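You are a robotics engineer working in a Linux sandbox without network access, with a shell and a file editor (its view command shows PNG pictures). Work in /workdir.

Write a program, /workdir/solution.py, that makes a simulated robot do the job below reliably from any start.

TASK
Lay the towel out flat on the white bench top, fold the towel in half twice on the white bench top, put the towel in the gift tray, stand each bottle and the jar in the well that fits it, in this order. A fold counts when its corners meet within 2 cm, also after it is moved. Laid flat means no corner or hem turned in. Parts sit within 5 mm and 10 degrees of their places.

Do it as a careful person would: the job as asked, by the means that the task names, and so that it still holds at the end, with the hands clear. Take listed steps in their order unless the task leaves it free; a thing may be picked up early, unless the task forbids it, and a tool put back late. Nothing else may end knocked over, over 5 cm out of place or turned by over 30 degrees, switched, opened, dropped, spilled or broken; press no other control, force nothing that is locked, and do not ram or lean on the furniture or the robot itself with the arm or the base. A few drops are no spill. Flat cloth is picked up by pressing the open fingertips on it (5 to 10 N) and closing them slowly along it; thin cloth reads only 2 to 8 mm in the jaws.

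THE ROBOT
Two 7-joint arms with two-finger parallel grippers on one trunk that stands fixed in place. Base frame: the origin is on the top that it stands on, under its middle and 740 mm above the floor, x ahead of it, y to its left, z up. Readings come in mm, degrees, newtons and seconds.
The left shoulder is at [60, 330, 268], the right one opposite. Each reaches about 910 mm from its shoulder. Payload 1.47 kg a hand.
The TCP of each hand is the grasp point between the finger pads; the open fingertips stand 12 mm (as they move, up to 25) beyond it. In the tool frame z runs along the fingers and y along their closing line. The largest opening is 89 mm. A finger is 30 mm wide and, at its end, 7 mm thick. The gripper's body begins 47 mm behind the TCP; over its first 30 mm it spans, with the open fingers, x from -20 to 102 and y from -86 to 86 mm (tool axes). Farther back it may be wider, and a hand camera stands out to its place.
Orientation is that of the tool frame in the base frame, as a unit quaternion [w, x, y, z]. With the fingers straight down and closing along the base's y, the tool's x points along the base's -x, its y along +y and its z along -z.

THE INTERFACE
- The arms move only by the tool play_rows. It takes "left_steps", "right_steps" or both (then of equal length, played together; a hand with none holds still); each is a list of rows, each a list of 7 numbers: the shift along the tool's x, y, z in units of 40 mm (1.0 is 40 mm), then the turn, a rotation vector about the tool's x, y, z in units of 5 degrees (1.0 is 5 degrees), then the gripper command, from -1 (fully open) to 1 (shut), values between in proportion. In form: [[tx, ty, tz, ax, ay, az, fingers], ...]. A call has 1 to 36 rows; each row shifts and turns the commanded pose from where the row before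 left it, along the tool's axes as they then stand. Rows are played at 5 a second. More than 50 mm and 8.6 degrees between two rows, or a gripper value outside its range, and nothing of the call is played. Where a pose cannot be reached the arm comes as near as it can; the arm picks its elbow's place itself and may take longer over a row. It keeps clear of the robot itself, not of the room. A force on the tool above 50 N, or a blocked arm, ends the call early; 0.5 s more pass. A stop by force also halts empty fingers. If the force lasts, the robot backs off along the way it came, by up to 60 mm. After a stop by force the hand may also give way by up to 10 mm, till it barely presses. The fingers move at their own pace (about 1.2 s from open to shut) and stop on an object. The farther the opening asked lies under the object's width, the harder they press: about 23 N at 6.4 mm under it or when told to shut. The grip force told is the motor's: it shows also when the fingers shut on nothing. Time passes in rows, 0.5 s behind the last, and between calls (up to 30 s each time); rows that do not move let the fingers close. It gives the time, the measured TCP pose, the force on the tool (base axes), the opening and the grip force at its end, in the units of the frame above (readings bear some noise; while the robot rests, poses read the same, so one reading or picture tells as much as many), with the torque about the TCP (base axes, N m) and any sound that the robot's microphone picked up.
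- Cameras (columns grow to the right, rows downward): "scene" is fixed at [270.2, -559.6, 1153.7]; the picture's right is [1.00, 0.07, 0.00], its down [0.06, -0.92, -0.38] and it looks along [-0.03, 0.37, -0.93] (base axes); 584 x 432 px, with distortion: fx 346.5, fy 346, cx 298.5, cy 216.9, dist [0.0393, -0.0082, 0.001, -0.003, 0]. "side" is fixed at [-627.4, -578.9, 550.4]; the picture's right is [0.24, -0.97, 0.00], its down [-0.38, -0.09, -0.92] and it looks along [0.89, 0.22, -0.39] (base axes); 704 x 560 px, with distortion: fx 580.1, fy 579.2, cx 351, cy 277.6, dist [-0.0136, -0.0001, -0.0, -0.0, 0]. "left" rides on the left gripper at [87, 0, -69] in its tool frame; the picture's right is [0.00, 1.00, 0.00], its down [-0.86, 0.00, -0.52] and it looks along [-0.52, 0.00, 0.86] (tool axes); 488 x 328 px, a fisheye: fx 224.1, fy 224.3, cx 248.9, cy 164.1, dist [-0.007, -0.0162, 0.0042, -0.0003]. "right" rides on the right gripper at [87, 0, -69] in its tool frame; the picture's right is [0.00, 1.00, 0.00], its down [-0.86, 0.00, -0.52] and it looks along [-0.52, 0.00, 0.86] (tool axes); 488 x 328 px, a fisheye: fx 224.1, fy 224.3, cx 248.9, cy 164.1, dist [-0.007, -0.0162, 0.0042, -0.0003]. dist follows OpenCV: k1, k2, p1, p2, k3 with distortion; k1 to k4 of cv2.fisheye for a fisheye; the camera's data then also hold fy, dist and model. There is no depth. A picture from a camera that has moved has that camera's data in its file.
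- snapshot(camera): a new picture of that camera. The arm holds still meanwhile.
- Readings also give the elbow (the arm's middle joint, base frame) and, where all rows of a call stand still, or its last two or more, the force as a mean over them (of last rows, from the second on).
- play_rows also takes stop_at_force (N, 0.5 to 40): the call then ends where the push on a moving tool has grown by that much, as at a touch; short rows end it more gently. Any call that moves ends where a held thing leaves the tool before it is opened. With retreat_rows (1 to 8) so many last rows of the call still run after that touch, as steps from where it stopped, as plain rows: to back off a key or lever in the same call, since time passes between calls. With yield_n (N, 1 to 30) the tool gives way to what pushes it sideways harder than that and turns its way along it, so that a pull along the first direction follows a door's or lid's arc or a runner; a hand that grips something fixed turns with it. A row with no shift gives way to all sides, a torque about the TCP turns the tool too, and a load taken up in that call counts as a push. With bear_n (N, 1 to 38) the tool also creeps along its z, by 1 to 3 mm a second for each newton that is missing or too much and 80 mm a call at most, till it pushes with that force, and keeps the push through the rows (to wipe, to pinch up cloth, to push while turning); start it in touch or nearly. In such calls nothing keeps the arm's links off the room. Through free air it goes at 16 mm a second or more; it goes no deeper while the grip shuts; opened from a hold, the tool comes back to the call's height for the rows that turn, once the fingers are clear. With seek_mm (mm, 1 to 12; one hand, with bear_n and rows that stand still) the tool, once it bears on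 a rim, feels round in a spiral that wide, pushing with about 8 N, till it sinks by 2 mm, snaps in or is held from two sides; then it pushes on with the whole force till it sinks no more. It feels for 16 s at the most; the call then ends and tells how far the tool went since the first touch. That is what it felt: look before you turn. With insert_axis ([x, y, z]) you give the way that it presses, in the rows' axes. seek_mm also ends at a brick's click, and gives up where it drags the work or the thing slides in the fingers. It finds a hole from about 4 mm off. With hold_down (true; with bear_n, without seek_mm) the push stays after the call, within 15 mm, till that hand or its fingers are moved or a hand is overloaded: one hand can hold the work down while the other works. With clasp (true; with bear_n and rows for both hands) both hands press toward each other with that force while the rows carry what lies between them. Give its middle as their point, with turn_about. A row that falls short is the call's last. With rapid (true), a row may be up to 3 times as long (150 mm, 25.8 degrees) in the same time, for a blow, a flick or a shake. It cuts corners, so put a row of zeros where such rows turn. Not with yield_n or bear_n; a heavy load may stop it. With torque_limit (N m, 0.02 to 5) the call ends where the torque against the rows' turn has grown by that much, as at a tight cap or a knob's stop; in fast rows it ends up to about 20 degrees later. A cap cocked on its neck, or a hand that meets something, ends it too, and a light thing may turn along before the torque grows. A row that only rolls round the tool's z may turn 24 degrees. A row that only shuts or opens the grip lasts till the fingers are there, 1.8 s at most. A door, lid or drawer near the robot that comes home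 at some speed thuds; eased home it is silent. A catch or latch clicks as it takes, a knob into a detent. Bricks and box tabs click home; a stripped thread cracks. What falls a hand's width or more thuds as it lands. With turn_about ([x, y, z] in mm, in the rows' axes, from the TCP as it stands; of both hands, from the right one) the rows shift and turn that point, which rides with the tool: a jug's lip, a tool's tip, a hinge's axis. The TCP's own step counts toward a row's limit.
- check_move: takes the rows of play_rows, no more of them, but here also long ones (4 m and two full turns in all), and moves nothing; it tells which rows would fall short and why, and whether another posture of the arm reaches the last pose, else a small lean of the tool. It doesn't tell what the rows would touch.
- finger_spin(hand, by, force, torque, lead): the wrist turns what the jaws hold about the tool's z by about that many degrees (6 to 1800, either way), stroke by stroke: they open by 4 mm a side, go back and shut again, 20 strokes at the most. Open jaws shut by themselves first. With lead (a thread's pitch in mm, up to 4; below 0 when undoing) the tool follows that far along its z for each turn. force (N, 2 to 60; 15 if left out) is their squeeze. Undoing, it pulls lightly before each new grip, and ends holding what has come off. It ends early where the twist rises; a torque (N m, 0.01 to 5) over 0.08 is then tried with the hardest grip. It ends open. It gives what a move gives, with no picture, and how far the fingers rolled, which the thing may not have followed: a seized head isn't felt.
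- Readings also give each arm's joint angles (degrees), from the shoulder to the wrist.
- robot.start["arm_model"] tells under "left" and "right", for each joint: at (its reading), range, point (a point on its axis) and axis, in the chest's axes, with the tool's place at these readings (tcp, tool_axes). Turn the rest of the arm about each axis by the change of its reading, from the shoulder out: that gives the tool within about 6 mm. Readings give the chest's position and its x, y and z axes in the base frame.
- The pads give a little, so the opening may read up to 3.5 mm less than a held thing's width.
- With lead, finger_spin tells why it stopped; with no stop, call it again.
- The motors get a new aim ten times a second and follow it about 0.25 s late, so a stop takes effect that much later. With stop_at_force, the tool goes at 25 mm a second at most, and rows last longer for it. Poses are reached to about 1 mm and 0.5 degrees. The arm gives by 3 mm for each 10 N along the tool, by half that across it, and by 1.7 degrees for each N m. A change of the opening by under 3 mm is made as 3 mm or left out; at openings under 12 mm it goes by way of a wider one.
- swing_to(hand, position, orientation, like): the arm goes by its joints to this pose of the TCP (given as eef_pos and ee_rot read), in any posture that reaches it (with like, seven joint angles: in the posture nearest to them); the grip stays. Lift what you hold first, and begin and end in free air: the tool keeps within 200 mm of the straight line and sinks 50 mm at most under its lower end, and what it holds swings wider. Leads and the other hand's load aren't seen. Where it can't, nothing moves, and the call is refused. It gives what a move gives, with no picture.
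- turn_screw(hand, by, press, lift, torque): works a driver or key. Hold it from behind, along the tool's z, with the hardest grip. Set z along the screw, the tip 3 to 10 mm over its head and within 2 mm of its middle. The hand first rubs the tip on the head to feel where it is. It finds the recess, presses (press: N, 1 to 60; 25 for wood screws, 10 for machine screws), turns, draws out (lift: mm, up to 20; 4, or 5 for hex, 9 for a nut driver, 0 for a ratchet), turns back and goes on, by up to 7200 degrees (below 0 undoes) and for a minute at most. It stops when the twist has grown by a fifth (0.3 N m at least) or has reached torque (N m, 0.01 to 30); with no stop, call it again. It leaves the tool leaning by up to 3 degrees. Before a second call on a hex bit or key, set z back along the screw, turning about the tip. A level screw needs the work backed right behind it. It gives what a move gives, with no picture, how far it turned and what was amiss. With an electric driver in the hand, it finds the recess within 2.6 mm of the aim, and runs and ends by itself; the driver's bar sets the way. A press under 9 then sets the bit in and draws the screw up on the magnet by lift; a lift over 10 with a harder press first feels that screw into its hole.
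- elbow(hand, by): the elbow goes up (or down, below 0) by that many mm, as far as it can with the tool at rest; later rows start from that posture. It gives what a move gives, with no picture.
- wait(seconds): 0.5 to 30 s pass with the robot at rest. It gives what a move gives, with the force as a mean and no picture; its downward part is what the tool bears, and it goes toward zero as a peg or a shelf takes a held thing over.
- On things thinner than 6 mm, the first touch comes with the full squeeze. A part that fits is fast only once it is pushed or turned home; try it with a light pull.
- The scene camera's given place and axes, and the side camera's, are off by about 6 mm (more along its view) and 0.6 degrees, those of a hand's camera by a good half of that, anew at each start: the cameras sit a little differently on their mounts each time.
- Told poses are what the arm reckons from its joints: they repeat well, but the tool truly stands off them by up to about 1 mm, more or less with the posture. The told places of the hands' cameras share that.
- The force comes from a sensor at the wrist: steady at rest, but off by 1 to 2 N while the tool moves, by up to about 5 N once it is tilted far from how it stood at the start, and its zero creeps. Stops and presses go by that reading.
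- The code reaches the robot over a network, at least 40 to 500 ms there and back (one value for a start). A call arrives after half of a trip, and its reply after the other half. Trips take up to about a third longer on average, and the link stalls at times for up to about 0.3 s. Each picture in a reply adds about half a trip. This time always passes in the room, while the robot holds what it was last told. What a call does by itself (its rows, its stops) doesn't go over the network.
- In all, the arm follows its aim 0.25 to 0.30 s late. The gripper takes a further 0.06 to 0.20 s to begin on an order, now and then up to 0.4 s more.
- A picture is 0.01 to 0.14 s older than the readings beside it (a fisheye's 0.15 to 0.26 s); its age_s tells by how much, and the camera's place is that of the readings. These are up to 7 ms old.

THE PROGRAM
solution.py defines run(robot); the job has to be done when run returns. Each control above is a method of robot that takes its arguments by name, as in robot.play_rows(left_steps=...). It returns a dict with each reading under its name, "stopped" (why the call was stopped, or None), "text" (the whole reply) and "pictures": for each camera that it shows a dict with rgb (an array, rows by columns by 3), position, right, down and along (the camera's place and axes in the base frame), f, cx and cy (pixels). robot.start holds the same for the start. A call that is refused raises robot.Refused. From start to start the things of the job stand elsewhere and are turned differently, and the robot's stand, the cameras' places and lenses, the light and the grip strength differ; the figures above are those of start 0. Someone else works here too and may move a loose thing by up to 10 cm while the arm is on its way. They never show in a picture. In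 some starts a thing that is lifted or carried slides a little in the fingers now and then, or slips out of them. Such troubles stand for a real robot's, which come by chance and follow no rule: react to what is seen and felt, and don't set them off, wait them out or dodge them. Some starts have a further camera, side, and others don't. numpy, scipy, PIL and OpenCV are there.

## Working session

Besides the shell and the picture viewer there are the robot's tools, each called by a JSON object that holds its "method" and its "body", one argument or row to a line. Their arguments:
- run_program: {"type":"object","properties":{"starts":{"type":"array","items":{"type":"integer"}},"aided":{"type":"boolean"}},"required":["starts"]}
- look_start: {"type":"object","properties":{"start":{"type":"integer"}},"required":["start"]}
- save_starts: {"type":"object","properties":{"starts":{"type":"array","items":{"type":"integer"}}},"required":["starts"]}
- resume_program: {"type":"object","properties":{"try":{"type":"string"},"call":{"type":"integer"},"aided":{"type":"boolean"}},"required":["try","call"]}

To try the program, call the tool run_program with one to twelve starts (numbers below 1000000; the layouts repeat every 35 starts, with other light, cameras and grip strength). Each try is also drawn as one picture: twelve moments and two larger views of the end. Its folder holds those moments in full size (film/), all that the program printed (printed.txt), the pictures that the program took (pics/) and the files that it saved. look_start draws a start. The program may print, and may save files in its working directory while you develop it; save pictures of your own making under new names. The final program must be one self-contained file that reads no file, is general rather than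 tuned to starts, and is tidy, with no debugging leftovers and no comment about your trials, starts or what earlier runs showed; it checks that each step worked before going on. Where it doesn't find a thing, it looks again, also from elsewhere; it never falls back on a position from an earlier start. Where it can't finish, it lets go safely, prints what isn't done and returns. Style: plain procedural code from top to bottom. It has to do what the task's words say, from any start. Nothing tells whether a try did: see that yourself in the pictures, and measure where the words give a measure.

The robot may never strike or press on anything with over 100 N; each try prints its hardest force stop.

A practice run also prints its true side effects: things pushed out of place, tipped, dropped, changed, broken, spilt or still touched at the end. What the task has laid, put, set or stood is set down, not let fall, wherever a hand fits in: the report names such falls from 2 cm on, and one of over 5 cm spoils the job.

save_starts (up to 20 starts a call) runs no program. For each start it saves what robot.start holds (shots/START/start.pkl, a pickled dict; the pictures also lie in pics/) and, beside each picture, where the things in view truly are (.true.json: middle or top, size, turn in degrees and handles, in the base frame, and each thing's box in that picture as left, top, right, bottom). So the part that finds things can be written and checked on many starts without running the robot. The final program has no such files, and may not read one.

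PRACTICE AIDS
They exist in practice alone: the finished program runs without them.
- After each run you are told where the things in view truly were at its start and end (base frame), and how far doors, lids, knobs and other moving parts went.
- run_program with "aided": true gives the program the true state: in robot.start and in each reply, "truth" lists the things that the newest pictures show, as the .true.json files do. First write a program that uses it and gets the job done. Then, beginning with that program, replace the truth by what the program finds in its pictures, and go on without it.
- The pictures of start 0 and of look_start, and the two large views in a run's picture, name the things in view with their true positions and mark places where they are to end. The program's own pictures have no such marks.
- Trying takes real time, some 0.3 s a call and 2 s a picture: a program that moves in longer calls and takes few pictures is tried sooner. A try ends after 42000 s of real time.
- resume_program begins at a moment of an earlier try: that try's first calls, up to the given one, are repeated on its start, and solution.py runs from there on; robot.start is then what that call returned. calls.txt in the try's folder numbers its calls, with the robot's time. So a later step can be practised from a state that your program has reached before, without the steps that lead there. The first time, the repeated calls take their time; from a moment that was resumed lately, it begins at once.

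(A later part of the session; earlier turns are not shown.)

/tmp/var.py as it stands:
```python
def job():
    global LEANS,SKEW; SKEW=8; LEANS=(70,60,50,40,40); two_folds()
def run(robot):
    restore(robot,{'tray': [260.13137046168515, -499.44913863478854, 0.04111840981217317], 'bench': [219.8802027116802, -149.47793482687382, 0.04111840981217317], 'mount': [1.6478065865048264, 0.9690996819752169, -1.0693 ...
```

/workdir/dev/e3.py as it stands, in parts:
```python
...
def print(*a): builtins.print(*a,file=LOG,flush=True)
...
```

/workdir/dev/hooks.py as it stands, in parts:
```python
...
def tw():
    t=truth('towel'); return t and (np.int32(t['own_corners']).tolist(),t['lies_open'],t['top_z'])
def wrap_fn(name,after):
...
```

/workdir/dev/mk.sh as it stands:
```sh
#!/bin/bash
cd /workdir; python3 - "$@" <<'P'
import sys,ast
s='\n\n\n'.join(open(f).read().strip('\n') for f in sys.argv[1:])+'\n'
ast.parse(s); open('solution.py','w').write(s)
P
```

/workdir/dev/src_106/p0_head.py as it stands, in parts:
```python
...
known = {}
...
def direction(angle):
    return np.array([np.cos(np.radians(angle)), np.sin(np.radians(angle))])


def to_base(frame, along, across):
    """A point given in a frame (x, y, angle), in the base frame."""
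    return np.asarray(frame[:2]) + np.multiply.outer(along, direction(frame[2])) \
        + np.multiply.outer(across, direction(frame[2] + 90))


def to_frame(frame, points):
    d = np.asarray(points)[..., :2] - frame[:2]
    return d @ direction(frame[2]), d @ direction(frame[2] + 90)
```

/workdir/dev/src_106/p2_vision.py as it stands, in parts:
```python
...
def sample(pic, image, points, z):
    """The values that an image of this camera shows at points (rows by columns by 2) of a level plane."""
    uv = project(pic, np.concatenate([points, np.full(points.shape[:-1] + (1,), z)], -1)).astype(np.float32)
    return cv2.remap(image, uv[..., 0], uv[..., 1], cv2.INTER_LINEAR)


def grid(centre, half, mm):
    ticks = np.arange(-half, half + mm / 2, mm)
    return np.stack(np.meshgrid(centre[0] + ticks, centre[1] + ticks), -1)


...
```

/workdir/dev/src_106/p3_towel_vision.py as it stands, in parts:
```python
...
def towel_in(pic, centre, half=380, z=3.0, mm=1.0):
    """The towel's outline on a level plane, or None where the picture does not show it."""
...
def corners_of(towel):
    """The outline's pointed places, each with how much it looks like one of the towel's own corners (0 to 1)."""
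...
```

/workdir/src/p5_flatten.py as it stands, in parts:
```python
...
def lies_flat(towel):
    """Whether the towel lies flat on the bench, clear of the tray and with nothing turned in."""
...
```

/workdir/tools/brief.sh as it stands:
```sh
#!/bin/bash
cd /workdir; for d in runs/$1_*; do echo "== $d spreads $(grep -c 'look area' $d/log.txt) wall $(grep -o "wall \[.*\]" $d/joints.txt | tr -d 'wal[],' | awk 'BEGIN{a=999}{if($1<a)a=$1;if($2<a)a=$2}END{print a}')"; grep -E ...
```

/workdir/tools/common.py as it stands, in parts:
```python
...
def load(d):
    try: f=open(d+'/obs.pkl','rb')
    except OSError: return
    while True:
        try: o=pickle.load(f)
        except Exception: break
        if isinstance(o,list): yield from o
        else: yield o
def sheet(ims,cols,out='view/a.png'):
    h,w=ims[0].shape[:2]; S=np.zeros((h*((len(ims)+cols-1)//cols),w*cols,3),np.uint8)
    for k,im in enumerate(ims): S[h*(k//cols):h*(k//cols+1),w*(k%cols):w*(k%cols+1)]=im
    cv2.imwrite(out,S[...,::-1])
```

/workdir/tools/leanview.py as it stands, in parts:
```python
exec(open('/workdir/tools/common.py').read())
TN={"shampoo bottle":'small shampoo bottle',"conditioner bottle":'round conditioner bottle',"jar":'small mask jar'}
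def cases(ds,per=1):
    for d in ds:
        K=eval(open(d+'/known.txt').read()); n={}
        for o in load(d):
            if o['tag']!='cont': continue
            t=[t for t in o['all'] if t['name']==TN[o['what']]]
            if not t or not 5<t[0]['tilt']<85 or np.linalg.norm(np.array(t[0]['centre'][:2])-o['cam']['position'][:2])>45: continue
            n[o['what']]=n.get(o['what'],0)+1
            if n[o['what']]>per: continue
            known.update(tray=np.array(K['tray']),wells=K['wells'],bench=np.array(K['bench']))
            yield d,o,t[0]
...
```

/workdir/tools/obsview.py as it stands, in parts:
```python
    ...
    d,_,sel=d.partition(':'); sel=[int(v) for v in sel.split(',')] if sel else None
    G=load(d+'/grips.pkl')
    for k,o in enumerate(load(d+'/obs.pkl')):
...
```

```bash
cd /workdir; tools/brief.sh 107
```

```text
== runs/107_start144 spreads 14 wall 71
[c153 370s] #10 stagger 18.0 ([[0,0,3],[12,5,8],[17,-6,20],[14,11,20]],18)
[c153 370s] PACK False 18
[c282 704s] #21 stagger 20.1 ([[0,0,3],[14,5,8],[13,14,19],[17,-8,24]],22)
[c282 704s] PACK False 22
[c383 973s] #31 stagger 8.0 ([[0,0,3],[8,0,8],[16,8,20],[5,3,23]],18)
[c412 1039s] #35 stagger 12.3 ([[0,0,12],[1,-6,17],[3,-6,28],[-11,-9,29]],14)
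[c493 1174s] STILL WOUND right [27.6,-0.9,-34.1,117.7,15.3,67.7,-111.5]
== runs/107_start150 spreads 5 wall 114
[c160 356s] #10 stagger 9.5 ([[0,0,3],[4,6,8],[10,17,12],[-1,11,20]],19)
[c194 425s] #14 stagger 14.2 ([[0,0,8],[2,-3,14],[4,-1,19],[-10,-6,26]],15)
== runs/107_start152 spreads 10 wall 115
[c112 241s] #8 stagger 9.0 ([[0,0,3],[4,7,7],[12,13,11],[2,13,20]],17)
[c147 306s] #12 stagger 18.5 ([[0,0,8],[-4,-3,14],[-5,-3,20],[-17,-5,26]],18)
[c147 306s] PACK False 18
[c160 332s] fetch
[c208 454s]  pinch False l [467,93,50,-93] gap 6.4/3N F[0,0,0] r [268,-66,50,-9] gap 0.0/18N F[0,-1,0]
[c296 648s] #24 stagger 11.2 ([[0,0,3],[3,5,7],[-1,12,12],[-5,8,19]],12)
[c329 708s] #28 stagger 10.1 ([[0,0,8],[1,-2,13],[-1,0,19],[-10,-2,26]],11)
== runs/107_start157 spreads 4 wall 127
   STOP [c51 98s] row 8 (right hand): the held thing left the tool
   STOP [c52 100s] row 6 (left hand): the held thing left the tool
[c126 263s] #8 stagger 8.2 ([[0,0,3],[3,4,9],[7,12,14],[-2,11,22]],14)
[c160 327s] #12 stagger 13.9 ([[0,0,8],[0,-1,14],[2,0,19],[-9,-3,27]],11)
== runs/107_start159 spreads 5 wall 115
   STOP [c110 244s] row 18 (left hand): the held thing left the tool
[c163 374s] #10 stagger 5.7 ([[0,0,3],[4,6,7],[6,11,12],[-3,9,26]],12)
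[c197 443s] #14 stagger 11.4 ([[0,0,8],[1,-3,13],[0,-4,19],[-12,-7,32]],14)
== runs/107_start160 spreads 30 wall 305
[c210 628s] #15 stagger 6.2 ([[0,0,3],[3,4,8],[4,11,21],[-1,10,26]],12)
[c242 708s] #20 stagger 23.9 ([[0,0,8],[-5,-5,15],[-10,-10,28],[-21,-12,33]],24)
[c242 708s] PACK False 24
[c253 739s] fetch
   STOP [c275 814s] row 1 (left hand): the held thing left the tool
[c276 817s]  pinch False l [554,163,55,4] gap 0.0/23N F[1,1,0] r [368,-16,56,45] gap 6.5/3N F[0,0,0]
[c315 944s]  pinch False l [407,224,53,46] gap 0.0/22N F[0,0,0] r [424,-234,50,8] gap 2.4/28N F[0,1,1]
[c329 984s]  pinch False l [412,227,55,35] gap 0.0/23N F[0,1,0] r [329,-101,50,100] gap 6.0/6N F[0,0,1]
[c341 1020s]  pinch False l [416,233,56,24] gap 0.0/22N F[0,1,0] r [393,-226,51,13] gap 4.1/3N F[0,0,0]
   STOP [c353 1052s] row 1 (left hand): the held thing left the tool
[c354 1054s]  pinch False l [420,234,56,21] gap 0.0/23N F[0,0,0] r [284,-84,54,105] gap 4.4/28N F[0,0,1]
   STOP [c366 1089s] row 1 (left hand): the held thing left the tool
[c367 1091s]  pinch False l [425,234,56,19] gap 0.0/22N F[0,0,0] r [380,-218,53,22] gap 3.2/28N F[0,0,1]
[c379 1127s]  pinch False l [426,234,55,12] gap 0.0/23N F[1,0,0] r [252,-32,51,73] gap 6.0/9N F[0,0,0]
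   STOP [c392 1164s] row 1 (left hand): the held thing left the tool
[c393 1166s]  pinch False l [432,233,57,11] gap 0.0/22N F[1,0,0] r [197,-43,54,84] gap 4.4/28N F[0,0,1]
[c406 1198s]  pinch False l [439,238,54,1] gap 0.0/23N F[0,0,0] r [168,-30,50,85] gap 4.4/28N F[0,1,0]
[c420 1237s]  pinch False l [437,239,54,-1] gap 0.0/23N F[0,1,0] r [321,-196,50,8] gap 2.4/28N F[0,0,1]
<run_path>.Trouble: the towel would not lie flat
[c435 1280s]  pinch False l [440,240,53,-7] gap 0.0/23N F[0,1,0] r [153,-41,50,92] gap 6.0/4N F[0,1,0]
[c447 1314s]  pinch False l [420,245,54,0] gap 0.0/23N F[0,1,0] r [308,-202,50,6] gap 4.1/3N F[0,1,0]
   STOP [c465 1362s] row 18 (left hand): the held thing left the tool
[c518 1519s] #44 stagger 5.4 ([[0,0,3],[8,6,7],[7,10,21],[6,7,26]],12)
[c544 1586s] #48 stagger 7.3 ([[0,0,8],[1,-3,14],[-2,-6,28],[-8,-8,32]],11)
[c633 1745s] STILL WOUND right [-23.7,-1.1,30.3,117.9,-14.8,67.4,111.1]
== runs/107_start162 spreads 3 wall 116
[c125 287s] #8 stagger 5.7 ([[0,0,3],[7,-1,6],[11,5,8],[6,5,21]],12)
[c155 354s] #12 stagger 10.0 ([[0,0,8],[1,-6,14],[4,-4,18],[-5,-6,28]],9)
== runs/107_start163 spreads 3 wall 443
[c90 217s] #7 stagger 6.5 ([[0,0,3],[3,-1,7],[8,2,11],[2,1,20]],8)
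[c120 287s] #12 stagger 10.3 ([[0,0,8],[0,-5,13],[3,-7,18],[-7,-10,27]],12)
== runs/107_start164 spreads 10 wall 243
   STOP [c72 192s] row 4 (right hand): the held thing left the tool
[c87 230s]  pinch False l [292,310,55,-100] gap 0.0/23N F[0,0,0]
[c200 594s] #14 stagger 7.9 ([[0,0,3],[1,-5,8],[7,-1,12],[-3,-1,19]],10)
[c229 664s] #18 stagger 13.9 ([[0,0,8],[4,-9,12],[6,-10,18],[-6,-11,25]],13)
[c261 717s] seat conditioner bottle False r [530,-233,99,-90] gap 30.4/24N F[0,0,0]
[c264 728s] ASIDE conditioner bottle [470.6,-484.4,56.0,-20.6,0.0,0.0] ([471.0,-485.0,44.0],114.0,0)
== runs/107_start168 spreads 7 wall 433
[c70 197s]  pinch False l [305,31,48,112] gap 4.1/28N F[0,0,0] r [627,-137,52,186] gap 0.0/23N F[0,0,0]
   STOP [c123 328s] row 10 (right hand): the held thing left the tool
[c154 402s] #11 stagger 8.8 ([[0,0,3],[8,1,9],[12,7,14],[3,7,20]],14)
[c180 469s] #15 stagger 11.7 ([[0,0,8],[6,-10,15],[7,-9,21],[-3,-13,26]],13)
== runs/107_start169 spreads 4 wall 290
[c102 265s] #8 stagger 8.6 ([[0,0,3],[0,4,9],[7,12,12],[-4,7,21]],14)
[c127 323s] #12 stagger 13.5 ([[0,0,8],[0,-3,14],[3,-1,19],[-9,-3,26]],12)
   STOP [c203 428s] row 12 (right hand): the held thing left the tool
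[c205 435s] well shampoo bottle False [499.7,-394.4,90.3] ([357.0,-562.0,13.0],-44.0,90)
[c205 435s] seat shampoo bottle False r [574,-331,118,-90] gap 18.7/0N F[1,0,0]
[c228 479s] ASIDE shampoo bottle [331.0,-587.0,61.0,-148.5,65.0,0.0] ([316.0,-597.0,51.0],119.0,0)
   STOP [c243 498s] row 18 (right hand): the held thing left the tool
[c245 503s] well shampoo bottle False [499.7,-394.4,90.3] ([562.0,-508.0,13.0],151.0,90)
[c245 503s] seat shampoo bottle False r [575,-330,118,-90] gap 18.7/0N F[0,0,0]
[c260 527s] DRAW shampoo bottle ([606.0,-506.0,13.0],151.0,90)
[c277 559s] ASIDE shampoo bottle [578.9,-180.7,61.0,-89.0,65.0,0.0] ([579.0,-199.0,51.0],-1.0,0)
[c295 584s] seat shampoo bottle False r [530,-395,119,-90] gap 25.5/15N F[1,0,2]
[c298 593s] ASIDE shampoo bottle [578.9,-180.7,74.0,16.0,0.0,0.0] ([573.0,-170.0,52.0],16.0,5)
== runs/107_start170 spreads 6 wall 219
[c17 35s] STILL WOUND right [-30.7,0.1,49.6,116.5,-15.3,69.5,115.1]
   STOP [c34 68s] row 11 (left hand): the held thing left the tool
[c141 381s] #11 stagger 6.1 ([[0,0,3],[9,7,7],[13,14,9],[6,15,21]],19)
[c166 440s] #15 stagger 14.1 ([[0,0,8],[-2,-3,14],[-2,0,19],[-15,-5,28]],16)
```

```bash
cd /workdir; grep -nE "look area|pinch" runs/107_start160/log.txt | sed -n 30,66p | cut -c1-190; ls tools; cat tools/common.py | head -60
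```

```text
79:[c288 854s]  pinch True l [404, 40, 51, 93] gap 4.4/28N F[1, 0, 0] r [383, -251, 50, 159] gap 2.4/28N F[0, 0, 1]
82:[c298 883s] #25 look area 0.49 True ([[490, 286, 19], [271, 189, 3], [276, -170, 7], [371, 52, 3]], 0.5, 21.0)
83:[c303 902s]  pinch True l [284, -160, 50, -12] gap 2.7/28N F[0, 1, 0]
85:[c310 923s] #26 look area 0.48 True ([[393, 237, 3], [431, 71, 3], [423, -245, 6], [378, -54, 3]], 0.49, 34.0)
86:[c315 944s]  pinch False l [407, 224, 53, 46] gap 0.0/22N F[0, 0, 0] r [424, -234, 50, 8] gap 2.4/28N F[0, 1, 1]
88:[c324 963s] #27 look area 0.45 True ([[402, 239, 3], [423, 73, 3], [438, -245, 6], [377, -65, 3]], 0.47, 32.0)
89:[c329 984s]  pinch False l [412, 227, 55, 35] gap 0.0/23N F[0, 1, 0] r [329, -101, 50, 100] gap 6.0/6N F[0, 0, 1]
91:[c336 998s] #28 look area 0.49 True ([[409, 245, 3], [403, 77, 3], [398, -241, 4], [309, -58, 6]], 0.5, 34.0)
92:[c341 1020s]  pinch False l [416, 233, 56, 24] gap 0.0/22N F[0, 1, 0] r [393, -226, 51, 13] gap 4.1/3N F[0, 0, 0]
94:[c348 1036s] #29 look area 0.49 True ([[411, 249, 3], [401, 82, 3], [411, -238, 4], [309, -58, 4]], 0.5, 32.0)
96:[c354 1054s]  pinch False l [420, 234, 56, 21] gap 0.0/23N F[0, 0, 0] r [284, -84, 54, 105] gap 4.4/28N F[0, 0, 1]
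98:[c361 1068s] #30 look area 0.52 True ([[420, 250, 3], [388, 85, 3], [384, -234, 4], [273, -41, 3]], 0.53, 33.0)
100:[c367 1091s]  pinch False l [425, 234, 56, 19] gap 0.0/22N F[0, 0, 0] r [380, -218, 53, 22] gap 3.2/28N F[0, 0, 1]
102:[c374 1106s] #31 look area 0.52 True ([[421, 248, 3], [387, 83, 3], [393, -240, 5], [270, -43, 5]], 0.53, 31.0)
103:[c379 1127s]  pinch False l [426, 234, 55, 12] gap 0.0/23N F[1, 0, 0] r [252, -32, 51, 73] gap 6.0/9N F[0, 0, 0]
105:[c387 1145s] #32 look area 0.57 True ([[426, 253, 3], [380, 94, 3], [374, -226, 4], [177, -38, 3]], 0.58, 29.0)
107:[c393 1166s]  pinch False l [432, 233, 57, 11] gap 0.0/22N F[1, 0, 0] r [197, -43, 54, 84] gap 4.4/28N F[0, 0, 1]
109:[c401 1182s] #33 look area 0.61 True ([[438, 253, 3], [368, 100, 3], [343, -220, 4], [152, -29, 3]], 0.63, 29.0)
110:[c406 1198s]  pinch False l [439, 238, 54, 1] gap 0.0/23N F[0, 0, 0] r [168, -30, 50, 85] gap 4.4/28N F[0, 1, 0]
112:[c415 1218s] #34 look area 0.67 True ([[438, 258, 3], [353, 109, 3], [322, -207, 4], [122, -22, 3]], 0.68, 32.0)
113:[c420 1237s]  pinch False l [437, 239, 54, -1] gap 0.0/23N F[0, 1, 0] r [321, -196, 50, 8] gap 2.4/28N F[0, 0, 1]
129:[c430 1258s] #35 look area 0.66 True ([[441, 261, 3], [355, 114, 3], [330, -215, 14], [138, -35, 3]], 0.67, 32.0)
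130:[c435 1280s]  pinch False l [440, 240, 53, -7] gap 0.0/23N F[0, 1, 0] r [153, -41, 50, 92] gap 6.0/4N F[0, 1, 0]
132:[c442 1294s] #36 look area 0.72 True ([[421, 265, 3], [349, 108, 3], [311, -211, 9], [108, -30, 3]], 0.73, 30.0)
133:[c447 1314s]  pinch False l [420, 245, 54, 0] gap 0.0/23N F[0, 1, 0] r [308, -202, 50, 6] gap 4.1/3N F[0, 1, 0]
135:[c454 1327s] #37 look area 0.67 True ([[426, 261, 3], [353, 111, 3], [320, -221, 13], [129, -41, 3]], 0.69, 29.0)
136:[c459 1348s]  pinch True l [426, 241, 55, -3] gap 2.4/28N F[0, 0, 0] r [145, -46, 49, -87] gap 4.1/28N F[1, 1, 0]
140:[c472 1379s] #38 look area 0.81 True ([[334, 179, 6], [439, 235, 8], [535, -187, 8], [269, -228, 3]], 0.81, 33.0)
141:[c477 1398s]  pinch True l [434, 219, 50, -27] gap 4.4/28N F[1, -1, 0] r [527, -181, 50, 54] gap 2.4/28N F[0, 2, 0]
144:[c487 1426s] #39 look area 0.99 True ([[311, 226, 3], [581, 219, 9], [578, -204, 17], [314, -210, 3]], 0.99, 17.0)
147:[c494 1457s]  pinch True l [450, 200, 50, 98] gap 6.5/6N F[0, 0, 0] r [451, -190, 51, -82] gap 6.5/6N F[0, 1, 1]
batch.sh
brief.sh
calls.py
centre.py
centre2.py
clog.sh
common.py
crop1.py
crops.py
cv.py
elb.py
endview.py
flatc.py
held.py
last.sh
leanview.py
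mont.py
obsview.py
off.py
pics.py
stag.py
stag2.py
sub.py
summ.py
summ2.py
sweep.py
sweep1.py
vplane.py
import pickle,glob,sys,ast,numpy as np
exec('\n'.join(open(f).read() for f in sorted(glob.glob('/workdir/src/p*.py'))))
np.set_printoptions(suppress=True,precision=1,linewidth=200)
def load(d):
    try: f=open(d+'/obs.pkl','rb')
    except OSError: return
    while True:
        try: o=pickle.load(f)
        except Exception: break
        if isinstance(o,list): yield from o
        else: yield o
def sheet(ims,cols,out='view/a.png'):
    h,w=ims[0].shape[:2]; S=np.zeros((h*((len(ims)+cols-1)//cols),w*cols,3),np.uint8)
    for k,im in enumerate(ims): S[h*(k//cols):h*(k//cols+1),w*(k%cols):w*(k%cols+1)]=im
    cv2.imwrite(out,S[...,::-1])
```

```bash
cd /workdir && cat > tools/pinchv.py <<'E'
exec(open('/workdir/tools/common.py').read())
import re
d=sys.argv[1]; obs=list(load(d)); G=[]
f=open(d+'/grips.pkl','rb')
while True:
    try: G.append(pickle.load(f))
    except Exception: break
ims=[]
for k,g in G:
    if str(k) not in sys.argv[3:]: continue
    h=sys.argv[2]; p=g[h]; o=obs[k]; pic=o['cam']
    pts=grid(p[:2],60,0.4); im=sample(pic,pic['rgb'],pts,3.0).copy()
    px=lambda q: tuple(np.int32((np.array(q[:2])-pts[0,0])/0.4).tolist())
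    for c in o['truth']['own_corners']: cv2.circle(im,px(c),4,(0,160,0),-1)
    for s in (1,-1):
        m=p[:2]+s*23*direction(p[3]+90); cv2.line(im,px(m-15*direction(p[3])),px(m+15*direction(p[3])),(0,0,255),2)
    cv2.putText(im,str(k),(5,20),0,0.6,(0,0,0),2)
    ims.append(im[::-1].copy())
sheet(ims,4)
E
python3 tools/pinchv.py runs/107_start160 left 26 27 28 29 31 33 35 37; grep -E "^(31[1-6]|32[6-9]) " runs/107_start160/joints.txt | cut -c1-200
```

```text
311 play_ 929s real 2742 ('l', [406, 224, 129], [22, -12, -5, 147, -1, 44, 64]) ('r', [424, -233, 130], [-4, -9, 19, 144, 4, 44, 3]) wall [686, 527]
312 play_ 930s real 2743 ('l', [408, 223, 60], [22, -1, -5, 150, 0, 30, 62]) ('r', [424, -234, 60], [-5, 1, 20, 147, -1, 31, 8]) wall [634, 522]
313 play_ 931s real 2745 ('l', [408, 223, 33], [22, 3, -5, 151, 0, 24, 62]) ('r', [424, -234, 33], [-5, 5, 19, 148, -4, 25, 9]) wall [610, 519]
314 play_ 942s real 2795 ('l', [409, 222, 32], [22, 4, -5, 151, 1, 24, 62]) ('r', [426, -232, 28], [-5, 7, 19, 148, -5, 24, 11]) wall [609, 519]
315 play_ 944s real 2803 ('l', [407, 224, 53], [22, 0, -5, 151, 0, 29, 62]) ('r', [424, -233, 50], [-5, 2, 20, 148, -1, 28, 8]) wall [628, 521]
316 play_ 945s real 2807 ('l', [406, 224, 100], [22, -8, -5, 149, -1, 38, 63]) ('r', [423, -234, 100], [-5, -6, 19, 146, 3, 38, 4]) wall [667, 525]
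326 play_ 970s real 2844 ('l', [412, 227, 59], [-43, -1, 60, 149, 1, 31, 50]) ('r', [329, -100, 60], [52, -2, -12, 152, -1, 30, -58]) wall [631, 531]
327 play_ 972s real 2847 ('l', [412, 226, 33], [-41, 8, 55, 150, -14, 26, 61]) ('r', [328, -100, 32], [52, 2, -11, 153, 1, 24, -60]) wall [597, 553]
328 play_ 982s real 2887 ('l', [414, 225, 32], [-41, 8, 55, 149, -15, 25, 62]) ('r', [330, -99, 28], [52, 3, -11, 153, 1, 22, -60]) wall [595, 557]
329 play_ 984s real 2891 ('l', [411, 226, 55], [-45, 0, 61, 150, 0, 29, 51]) ('r', [328, -101, 50], [51, -1, -11, 153, 0, 28, -59]) wall [626, 538]
```

View /workdir/view/a.png

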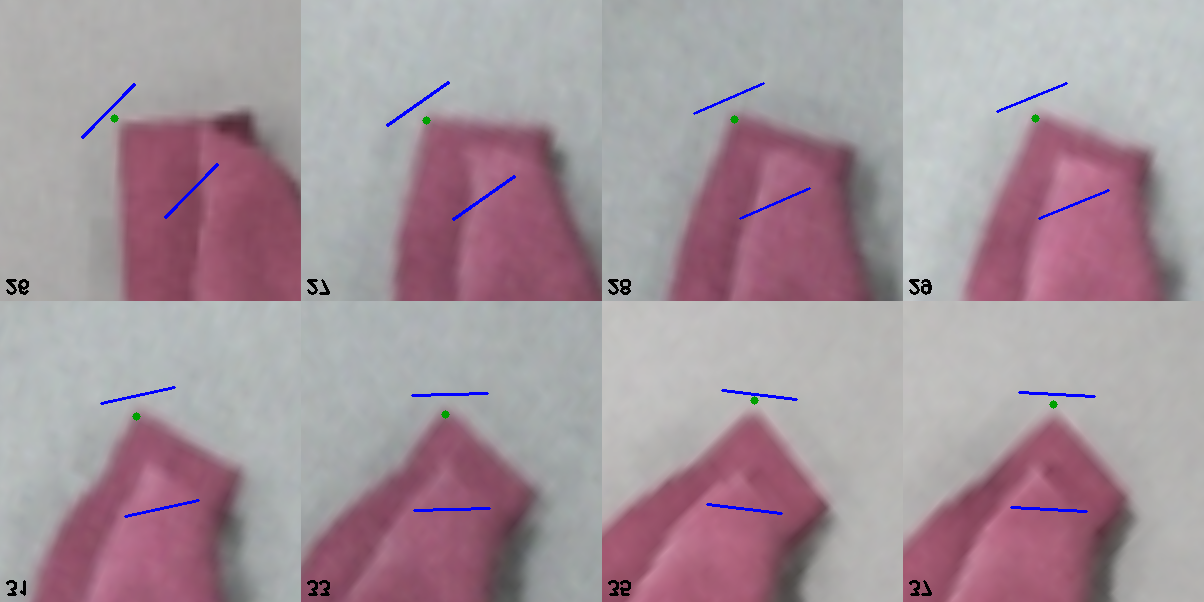

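```bash
cd /workdir && for d in runs/10[0167]_*; do grep -B1 -m8 "plan1 (" $d/log.txt | grep "look area" | sed "s|^|$(basename $d) |" | cut -c1-170; done; cat tools/flatc.py
```

```text
100_start41 [c87 189s] #3 look area 1.00 True ([[524, 429, 3], [254, 415, 3], [263, -4, 14], [534, -9, 4]], 0.99, 14.0)
100_start44 [c114 240s] #4 look area 1.00 True ([[387, 218, 8], [188, 39, 13], [483, -277, 3], [682, -90, 11]], 1.0, 13.0)
101_start37 [c100 278s] #5 look area 1.00 True ([[586, 218, 5], [323, 230, 3], [300, -202, 13], [573, -211, 11]], 1.0, 13.0)
101_start42 [c91 226s] #4 look area 0.97 True ([[642, 80, 3], [659, -177, 15], [246, -209, 35], [210, 52, 3]], 0.96, 37.0)
101_start50 [c86 179s] #3 look area 0.99 True ([[549, 356, 3], [281, 351, 3], [277, -67, 10], [548, -83, 3]], 0.98, 11.0)
101_start51 [c67 171s] #3 look area 1.00 True ([[640, -127, 16], [655, 135, 3], [225, 172, 3], [214, -106, 6]], 1.0, 16.0)
101_start51 [c242 614s] #21 look area 1.01 True ([[547, 209, 7], [275, 210, 3], [273, -217, 7], [536, -224, 13]], 0.99, 13.0)
101_start60 [c81 188s] #3 look area 1.00 True ([[572, 447, 6], [302, 439, 4], [313, 4, 9], [581, 16, 3]], 1.0, 9.0)
101_start69 [c77 163s] #3 look area 1.00 True ([[625, -24, 9], [434, -215, 8], [127, 94, 3], [324, 280, 3]], 1.0, 10.0)
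106_start106 [c78 199s] #3 look area 0.99 True ([[201, -151, 3], [204, 127, 3], [629, 127, 7], [631, -134, 3]], 0.99, 11.0)
106_start106 [c242 668s] #20 look area 1.00 True ([[220, -126, 10], [227, 151, 3], [653, 133, 3], [652, -136, 7]], 1.0, 10.0)
106_start108 [c73 169s] #3 look area 0.99 True ([[253, 209, 6], [524, 218, 8], [525, -218, 3], [255, -217, 3]], 0.99, 12.0)
106_start110 [c199 455s] #9 look area 0.99 True ([[334, 422, 3], [607, 416, 3], [603, -9, 3], [334, -15, 4]], 1.0, 9.0)
106_start113 [c103 250s] #4 look area 0.98 True ([[599, 409, 10], [331, 398, 3], [349, -37, 5], [614, -16, 18]], 0.98, 18.0)
106_start116 [c99 258s] #5 look area 0.98 True ([[552, 305, 3], [284, 316, 3], [268, -111, 8], [538, -130, 3]], 0.99, 8.0)
106_start119 [c69 201s] #3 look area 0.99 True ([[644, -120, 21], [649, 143, 3], [216, 155, 3], [217, -123, 3]], 1.0, 21.0)
106_start123 [c67 171s] #3 look area 0.99 True ([[309, -238, 3], [581, -222, 3], [568, 203, 7], [297, 198, 8]], 1.0, 10.0)
106_start131 [c74 188s] #3 look area 1.00 True ([[542, 205, 8], [272, 205, 3], [271, -229, 8], [542, -222, 7]], 0.98, 8.0)
107_start144 [c107 249s] #4 look area 0.98 True ([[257, 408, 7], [526, 405, 12], [521, -28, 4], [253, -17, 3]], 0.99, 12.0)
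107_start144 [c234 584s] #15 look area 0.98 True ([[264, 408, 9], [535, 403, 3], [520, -34, 4], [251, -15, 3]], 1.0, 10.0)
107_start144 [c336 854s] #25 look area 0.98 True ([[336, 428, 4], [606, 409, 3], [592, -10, 14], [320, -10, 3]], 0.99, 14.0)
107_start150 [c113 242s] #4 look area 1.00 True ([[331, -31, 7], [603, -22, 3], [596, 406, 16], [329, 407, 7]], 1.0, 16.0)
107_start152 [c66 130s] #2 look area 1.00 True ([[298, 416, 3], [573, 410, 9], [572, -14, 3], [310, -21, 6]], 0.98, 14.0)
107_start152 [c253 558s] #19 look area 0.99 True ([[527, 416, 4], [254, 406, 3], [265, -18, 9], [535, -20, 3]], 0.98, 9.0)
107_start157 [c86 175s] #3 look area 0.99 True ([[218, 219, 6], [208, -60, 3], [640, -67, 12], [649, 198, 5]], 1.0, 12.0)
107_start159 [c117 260s] #4 look area 1.00 True ([[572, 405, 7], [299, 405, 3], [312, -31, 7], [578, -23, 8]], 1.0, 8.0)
107_start160 [c178 534s] #10 look area 1.00 True ([[278, 214, 3], [546, 213, 8], [541, -222, 11], [272, -212, 3]], 1.0, 11.0)
107_start160 [c487 1426s] #39 look area 0.99 True ([[311, 226, 3], [581, 219, 9], [578, -204, 17], [314, -210, 3]], 0.99, 17.0)
107_start162 [c79 169s] #2 look area 0.99 True ([[531, -13, 3], [259, -9, 9], [248, 406, 3], [515, 422, 10]], 1.0, 10.0)
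107_start163 [c54 128s] #2 look area 1.01 True ([[500, -217, 3], [234, -214, 11], [228, 209, 3], [497, 221, 3]], 1.0, 11.0)
107_start164 [c167 495s] #9 look area 1.02 True ([[544, 329, 3], [274, 320, 3], [279, -104, 14], [542, -108, 3]], 1.0, 14.0)
107_start168 [c116 308s] #6 look area 1.01 True ([[649, -131, 9], [653, 137, 3], [223, 144, 10], [222, -131, 7]], 1.0, 10.0)
107_start169 [c71 173s] #3 look area 1.00 True ([[282, -206, 12], [549, -206, 3], [547, 230, 7], [276, 217, 8]], 0.99, 12.0)
107_start170 [c101 267s] #5 look area 0.98 True ([[610, -106, 5], [343, -115, 9], [331, 321, 3], [603, 312, 3]], 0.98, 9.0)
exec(open('/workdir/tools/common.py').read())
ims=[]
for d in sorted(glob.glob('runs/*')):
  if int(d[5:8])<int(sys.argv[1]): continue
  for k,o in enumerate(load(d)):
    if not isinstance(o,dict) or o.get('tag')!='top' or not o.get('truth') or o['truth']['lies_open']<0.96 or 'centre' not in o: continue
    pic=o['cam']; t=towel_in(pic,o['centre'][:2])
    if t is None or not t['whole']: continue
    c=np.array(o['truth']['own_corners'],float); cs=corners_of(t); row=[]
    for j,p in enumerate(c):
        if not cs: continue
        q=min(cs,key=lambda q: np.linalg.norm(q['tip']-p[:2])); blunt=np.linalg.norm(t['outline']-q['tip'],axis=1).min()
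        e=sorted(np.linalg.norm((c-p)[:,:2],axis=1))[1:3]
        row.append('a%.0f b%.1f s%.2f z%.0f e%.0f/%.0f'%(q['angle'],blunt,q['shadow'],p[2],*e))
        fr=np.array([*q['tip'],q['inward']-45]); g=grid([20,20],40,0.5); im=sample(pic,pic['rgb'],to_base(fr,g[...,0],g[...,1]),3.0).copy()
        a,b=to_frame(fr,p); cv2.circle(im,(int((a+20)*2),int((b+20)*2)),2,(0,255,255),-1); cv2.putText(im,'%s#%d z%.0f %s'%(d[5:8],k,p[2],'F' if lies_flat(t) else ''),(2,12),0,0.45,(0,0,255)); ims.append(im)
    print(d[5:],k,bool(lies_flat(t)),' | '.join(row))
sheet(ims[-48:],8)
```

```bash
cd /workdir && cat > tools/flatc2.py <<'E'
exec(open('/workdir/tools/common.py').read())
import re
ims=[]
for d in sorted(glob.glob('runs/*')):
  if int(d[5:8])<int(sys.argv[1]): continue
  try: K=ast.literal_eval(open(d+'/known.txt').read())
  except Exception: continue
  known.update(tray=np.array(K['tray']),bench=np.array(K['bench']),places={})
  for k,o in enumerate(load(d)):
    if not isinstance(o,dict) or o.get('tag')!='top' or not o.get('truth') or o['truth']['lies_open']<0.93 or 'centre' not in o: continue
    pic=o['cam']; t=towel_in(pic,o['centre'][:2])
    if t is None or not t['whole']: continue
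    c=np.array(o['truth']['own_corners'],float); cs=corners_of(t); row=[]; F=bool(lies_flat(t))
    for j,p in enumerate(c):
        q=min(cs,key=lambda q: np.linalg.norm(q['tip']-p[:2])); blunt=np.linalg.norm(t['outline']-q['tip'],axis=1).min()
        e=sorted(np.linalg.norm((c-p)[:,:2],axis=1))[1:4]
        row.append('a%.0f z%.0f e%.0f/%.0f/%.0f'%(q['angle'],p[2],*e))
        if p[2]>=12 and F:
            fr=np.array([*q['tip'],q['inward']-45]); g=grid([20,20],45,0.5); im=sample(pic,pic['rgb'],to_base(fr,g[...,0],g[...,1]),3.0).copy()
            a,b=to_frame(fr,p); cv2.circle(im,(int((a+25)*2),int((b+25)*2)),2,(0,255,255),-1); cv2.putText(im,'%s#%d z%.0f'%(d[14:],k,p[2]),(2,12),0,0.45,(0,0,255)); ims.append(im)
    print(d[5:],k,F,o['truth']['lies_open'],' | '.join(row))
sheet(ims[-24:],6)
E
python3 tools/flatc2.py 106
```

```text
106_start106 3 True 0.99 a91 z3 e278/430/510 | a92 z3 e278/425/500 | a90 z7 e261/425/510 | a96 z3 e261/430/500
106_start106 20 True 1.0 a91 z10 e277/432/505 | a90 z3 e277/426/513 | a97 z3 e269/426/505 | a94 z7 e269/432/513
106_start108 3 True 0.99 a98 z6 e271/426/506 | a92 z8 e271/436/511 | a90 z3 e270/436/506 | a99 z3 e270/426/511
106_start110 8 False 0.94 a94 z4 e265/414/496 | a92 z3 e265/435/501 | a91 z3 e259/435/496 | a85 z3 e259/414/501
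106_start110 9 True 1.0 a94 z3 e273/437/508 | a97 z3 e273/425/510 | a99 z3 e269/425/508 | a90 z4 e269/437/510
106_start113 4 True 0.98 a83 z10 e268/425/511 | a91 z3 e268/435/501 | a89 z5 e266/435/511 | a94 z18 e266/425/501
106_start116 5 True 0.99 a95 z3 e268/435/504 | a87 z3 e268/427/513 | a94 z8 e271/427/504 | a88 z3 e271/435/513
106_start119 3 True 1.0 a86 z21 e263/427/509 | a91 z3 e263/433/507 | a91 z3 e278/433/509 | a94 z3 e278/427/507
106_start123 3 True 1.0 a92 z3 e272/436/511 | a105 z3 e272/425/507 | a91 z7 e271/425/511 | a93 z8 e271/436/507
106_start131 2 False 0.99 a89 z3 e241/437/512 | a126 z3 e241/383/448 | a89 z12 e268/383/512 | a91 z7 e268/437/448
106_start131 3 True 0.98 a85 z8 e270/427/512 | a92 z3 e270/434/505 | a91 z8 e271/434/512 | a98 z7 e271/427/505
107_start144 4 True 0.99 a90 z7 e269/425/510 | a93 z12 e269/433/503 | a88 z4 e268/433/510 | a99 z3 e268/425/503
107_start144 15 True 1.0 a87 z9 e271/423/511 | a92 z3 e271/437/505 | a89 z4 e270/437/511 | a94 z3 e270/423/505
107_start144 25 False 0.99 a92 z4 e271/438/507 | a95 z3 e271/419/507 | a84 z14 e272/419/507 | a89 z3 e272/438/507
107_start150 4 True 1.0 a87 z7 e272/438/511 | a96 z3 e272/428/509 | a91 z16 e267/428/511 | a90 z7 e267/438/509
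107_start152 2 False 0.98 a89 z3 e275/437/510 | a85 z9 e275/424/505 | a94 z3 e262/424/510 | a93 z6 e262/437/505
107_start152 19 True 0.98 a92 z4 e273/436/507 | a82 z3 e273/424/510 | a95 z9 e270/424/507 | a96 z3 e270/436/510
107_start157 3 True 1.0 a88 z6 e279/432/510 | a88 z3 e279/432/511 | a89 z12 e265/432/510 | a102 z5 e265/432/511
107_start159 4 True 1.0 a91 z7 e273/428/508 | a90 z3 e273/436/511 | a92 z7 e266/436/508 | a100 z8 e266/428/511
107_start160 9 False 0.99 a95 z3 e268/434/503 | a87 z8 e268/424/510 | a82 z15 e270/424/503 | a90 z3 e270/434/510
107_start160 10 True 1.0 a99 z3 e268/426/509 | a93 z8 e268/435/506 | a89 z11 e269/435/509 | a94 z3 e269/426/506
107_start160 39 True 0.99 a90 z3 e270/436/506 | a102 z9 e270/423/505 | a85 z17 e264/423/506 | a93 z3 e264/436/505
107_start162 1 False 0.93 a106 z8 e269/381/482 | a91 z9 e269/435/492 | a95 z3 e265/435/482 | a92 z10 e265/381/492
107_start162 2 True 1.0 a91 z3 e272/435/506 | a97 z9 e272/415/501 | a97 z3 e267/415/506 | a90 z10 e267/435/501
107_start163 2 True 1.0 a91 z3 e266/438/505 | a98 z11 e266/423/508 | a96 z3 e269/423/505 | a91 z3 e269/438/508
107_start164 8 False 0.94 a78 z8 e255/413/504 | a94 z3 e255/434/496 | a89 z11 e276/434/504 | a92 z3 e276/413/496
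107_start164 9 True 1.0 a96 z3 e270/437/508 | a94 z3 e270/424/505 | a94 z14 e263/424/508 | a94 z3 e263/437/505
107_start168 6 True 1.0 a88 z9 e268/427/507 | a93 z3 e268/430/508 | a92 z10 e275/430/507 | a93 z7 e275/427/508
107_start169 2 False 0.98 a92 z3 e272/437/501 | a99 z3 e272/406/502 | a86 z8 e273/406/501 | a94 z3 e273/437/502
107_start169 3 True 0.99 a86 z12 e267/423/510 | a93 z3 e267/436/503 | a88 z7 e271/436/510 | a96 z8 e271/423/503
107_start170 5 True 0.98 a91 z5 e267/418/510 | a95 z9 e267/436/500 | a91 z3 e272/436/510 | a94 z3 e272/418/500
```

View /workdir/view/a.png

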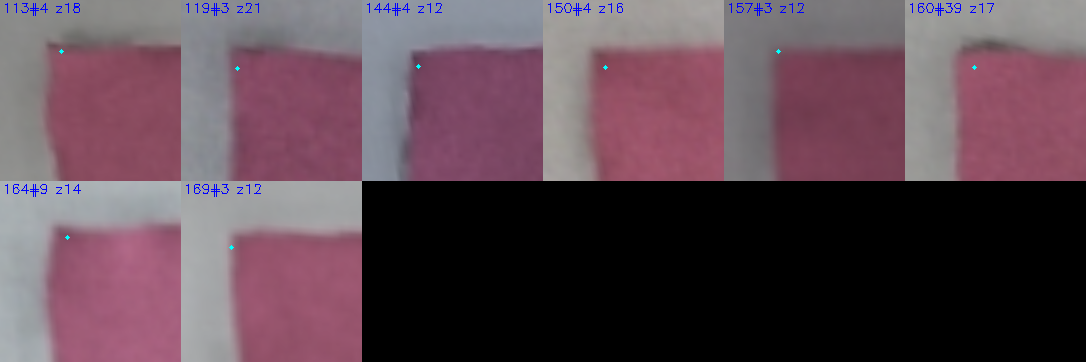

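```bash
cd /workdir && cat dev/lean.py dev/res.sh dev/conly.py; for d in runs/107_*; do echo $d $(grep "PACK True" $d/log.txt); done
```

```text
def pack_towel(): return True
TRIES=1
_carry=carry; DONE=set()
def carry(name,plan,stops):
    if sys._getframe(1).f_code.co_name=='seat_container' and len(stops)==1 and name not in DONE:
        DONE.add(name); rng=np.random.default_rng(int(abs(known['tray'][1])*10)+len(DONE))
        p=stops[-1].copy(); off=rng.uniform(3,12)*direction(rng.uniform(0,360)); p[:2]+=off
        _carry(name,plan,[p]); g=known['gap']['right']; set_fingers({'right':75},2)
        go({'right':[at_height(pose_of('right'),190)]}); set_fingers({'right':g},4); pic=picture('right')
        log(now(),'INJECT',name,f1(off),tpos(name)); return
    _carry(name,plan,stops)
#!/bin/bash
# res.sh rundir 'python statements' [extra dev files]
cd /workdir; r=$1; s=$2; shift 2
{ echo "def job():"; echo "$s" | sed 's/^/    /'; echo "def run(robot):"; echo "    restore(robot,$(cat runs/$r/known.txt)); guarded(job)"; } > /tmp/var.py
dev/mk.sh src/p*.py dev/hooks.py dev/f0.py "$@" /tmp/var.py
def pack_towel(): return True
TRIES=2
runs/107_start144 [c412 1039s] PACK True 14
runs/107_start150 [c194 425s] PACK True 15
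runs/107_start152 [c329 708s] PACK True 11
runs/107_start157 [c160 327s] PACK True 11
runs/107_start159 [c197 443s] PACK True 14
runs/107_start160 [c544 1586s] PACK True 11
runs/107_start162 [c155 354s] PACK True 9
runs/107_start163 [c120 287s] PACK True 12
runs/107_start164 [c229 664s] PACK True 13
runs/107_start168 [c180 469s] PACK True 13
runs/107_start169 [c127 323s] PACK True 12
runs/107_start170 [c166 440s] PACK True 16
```

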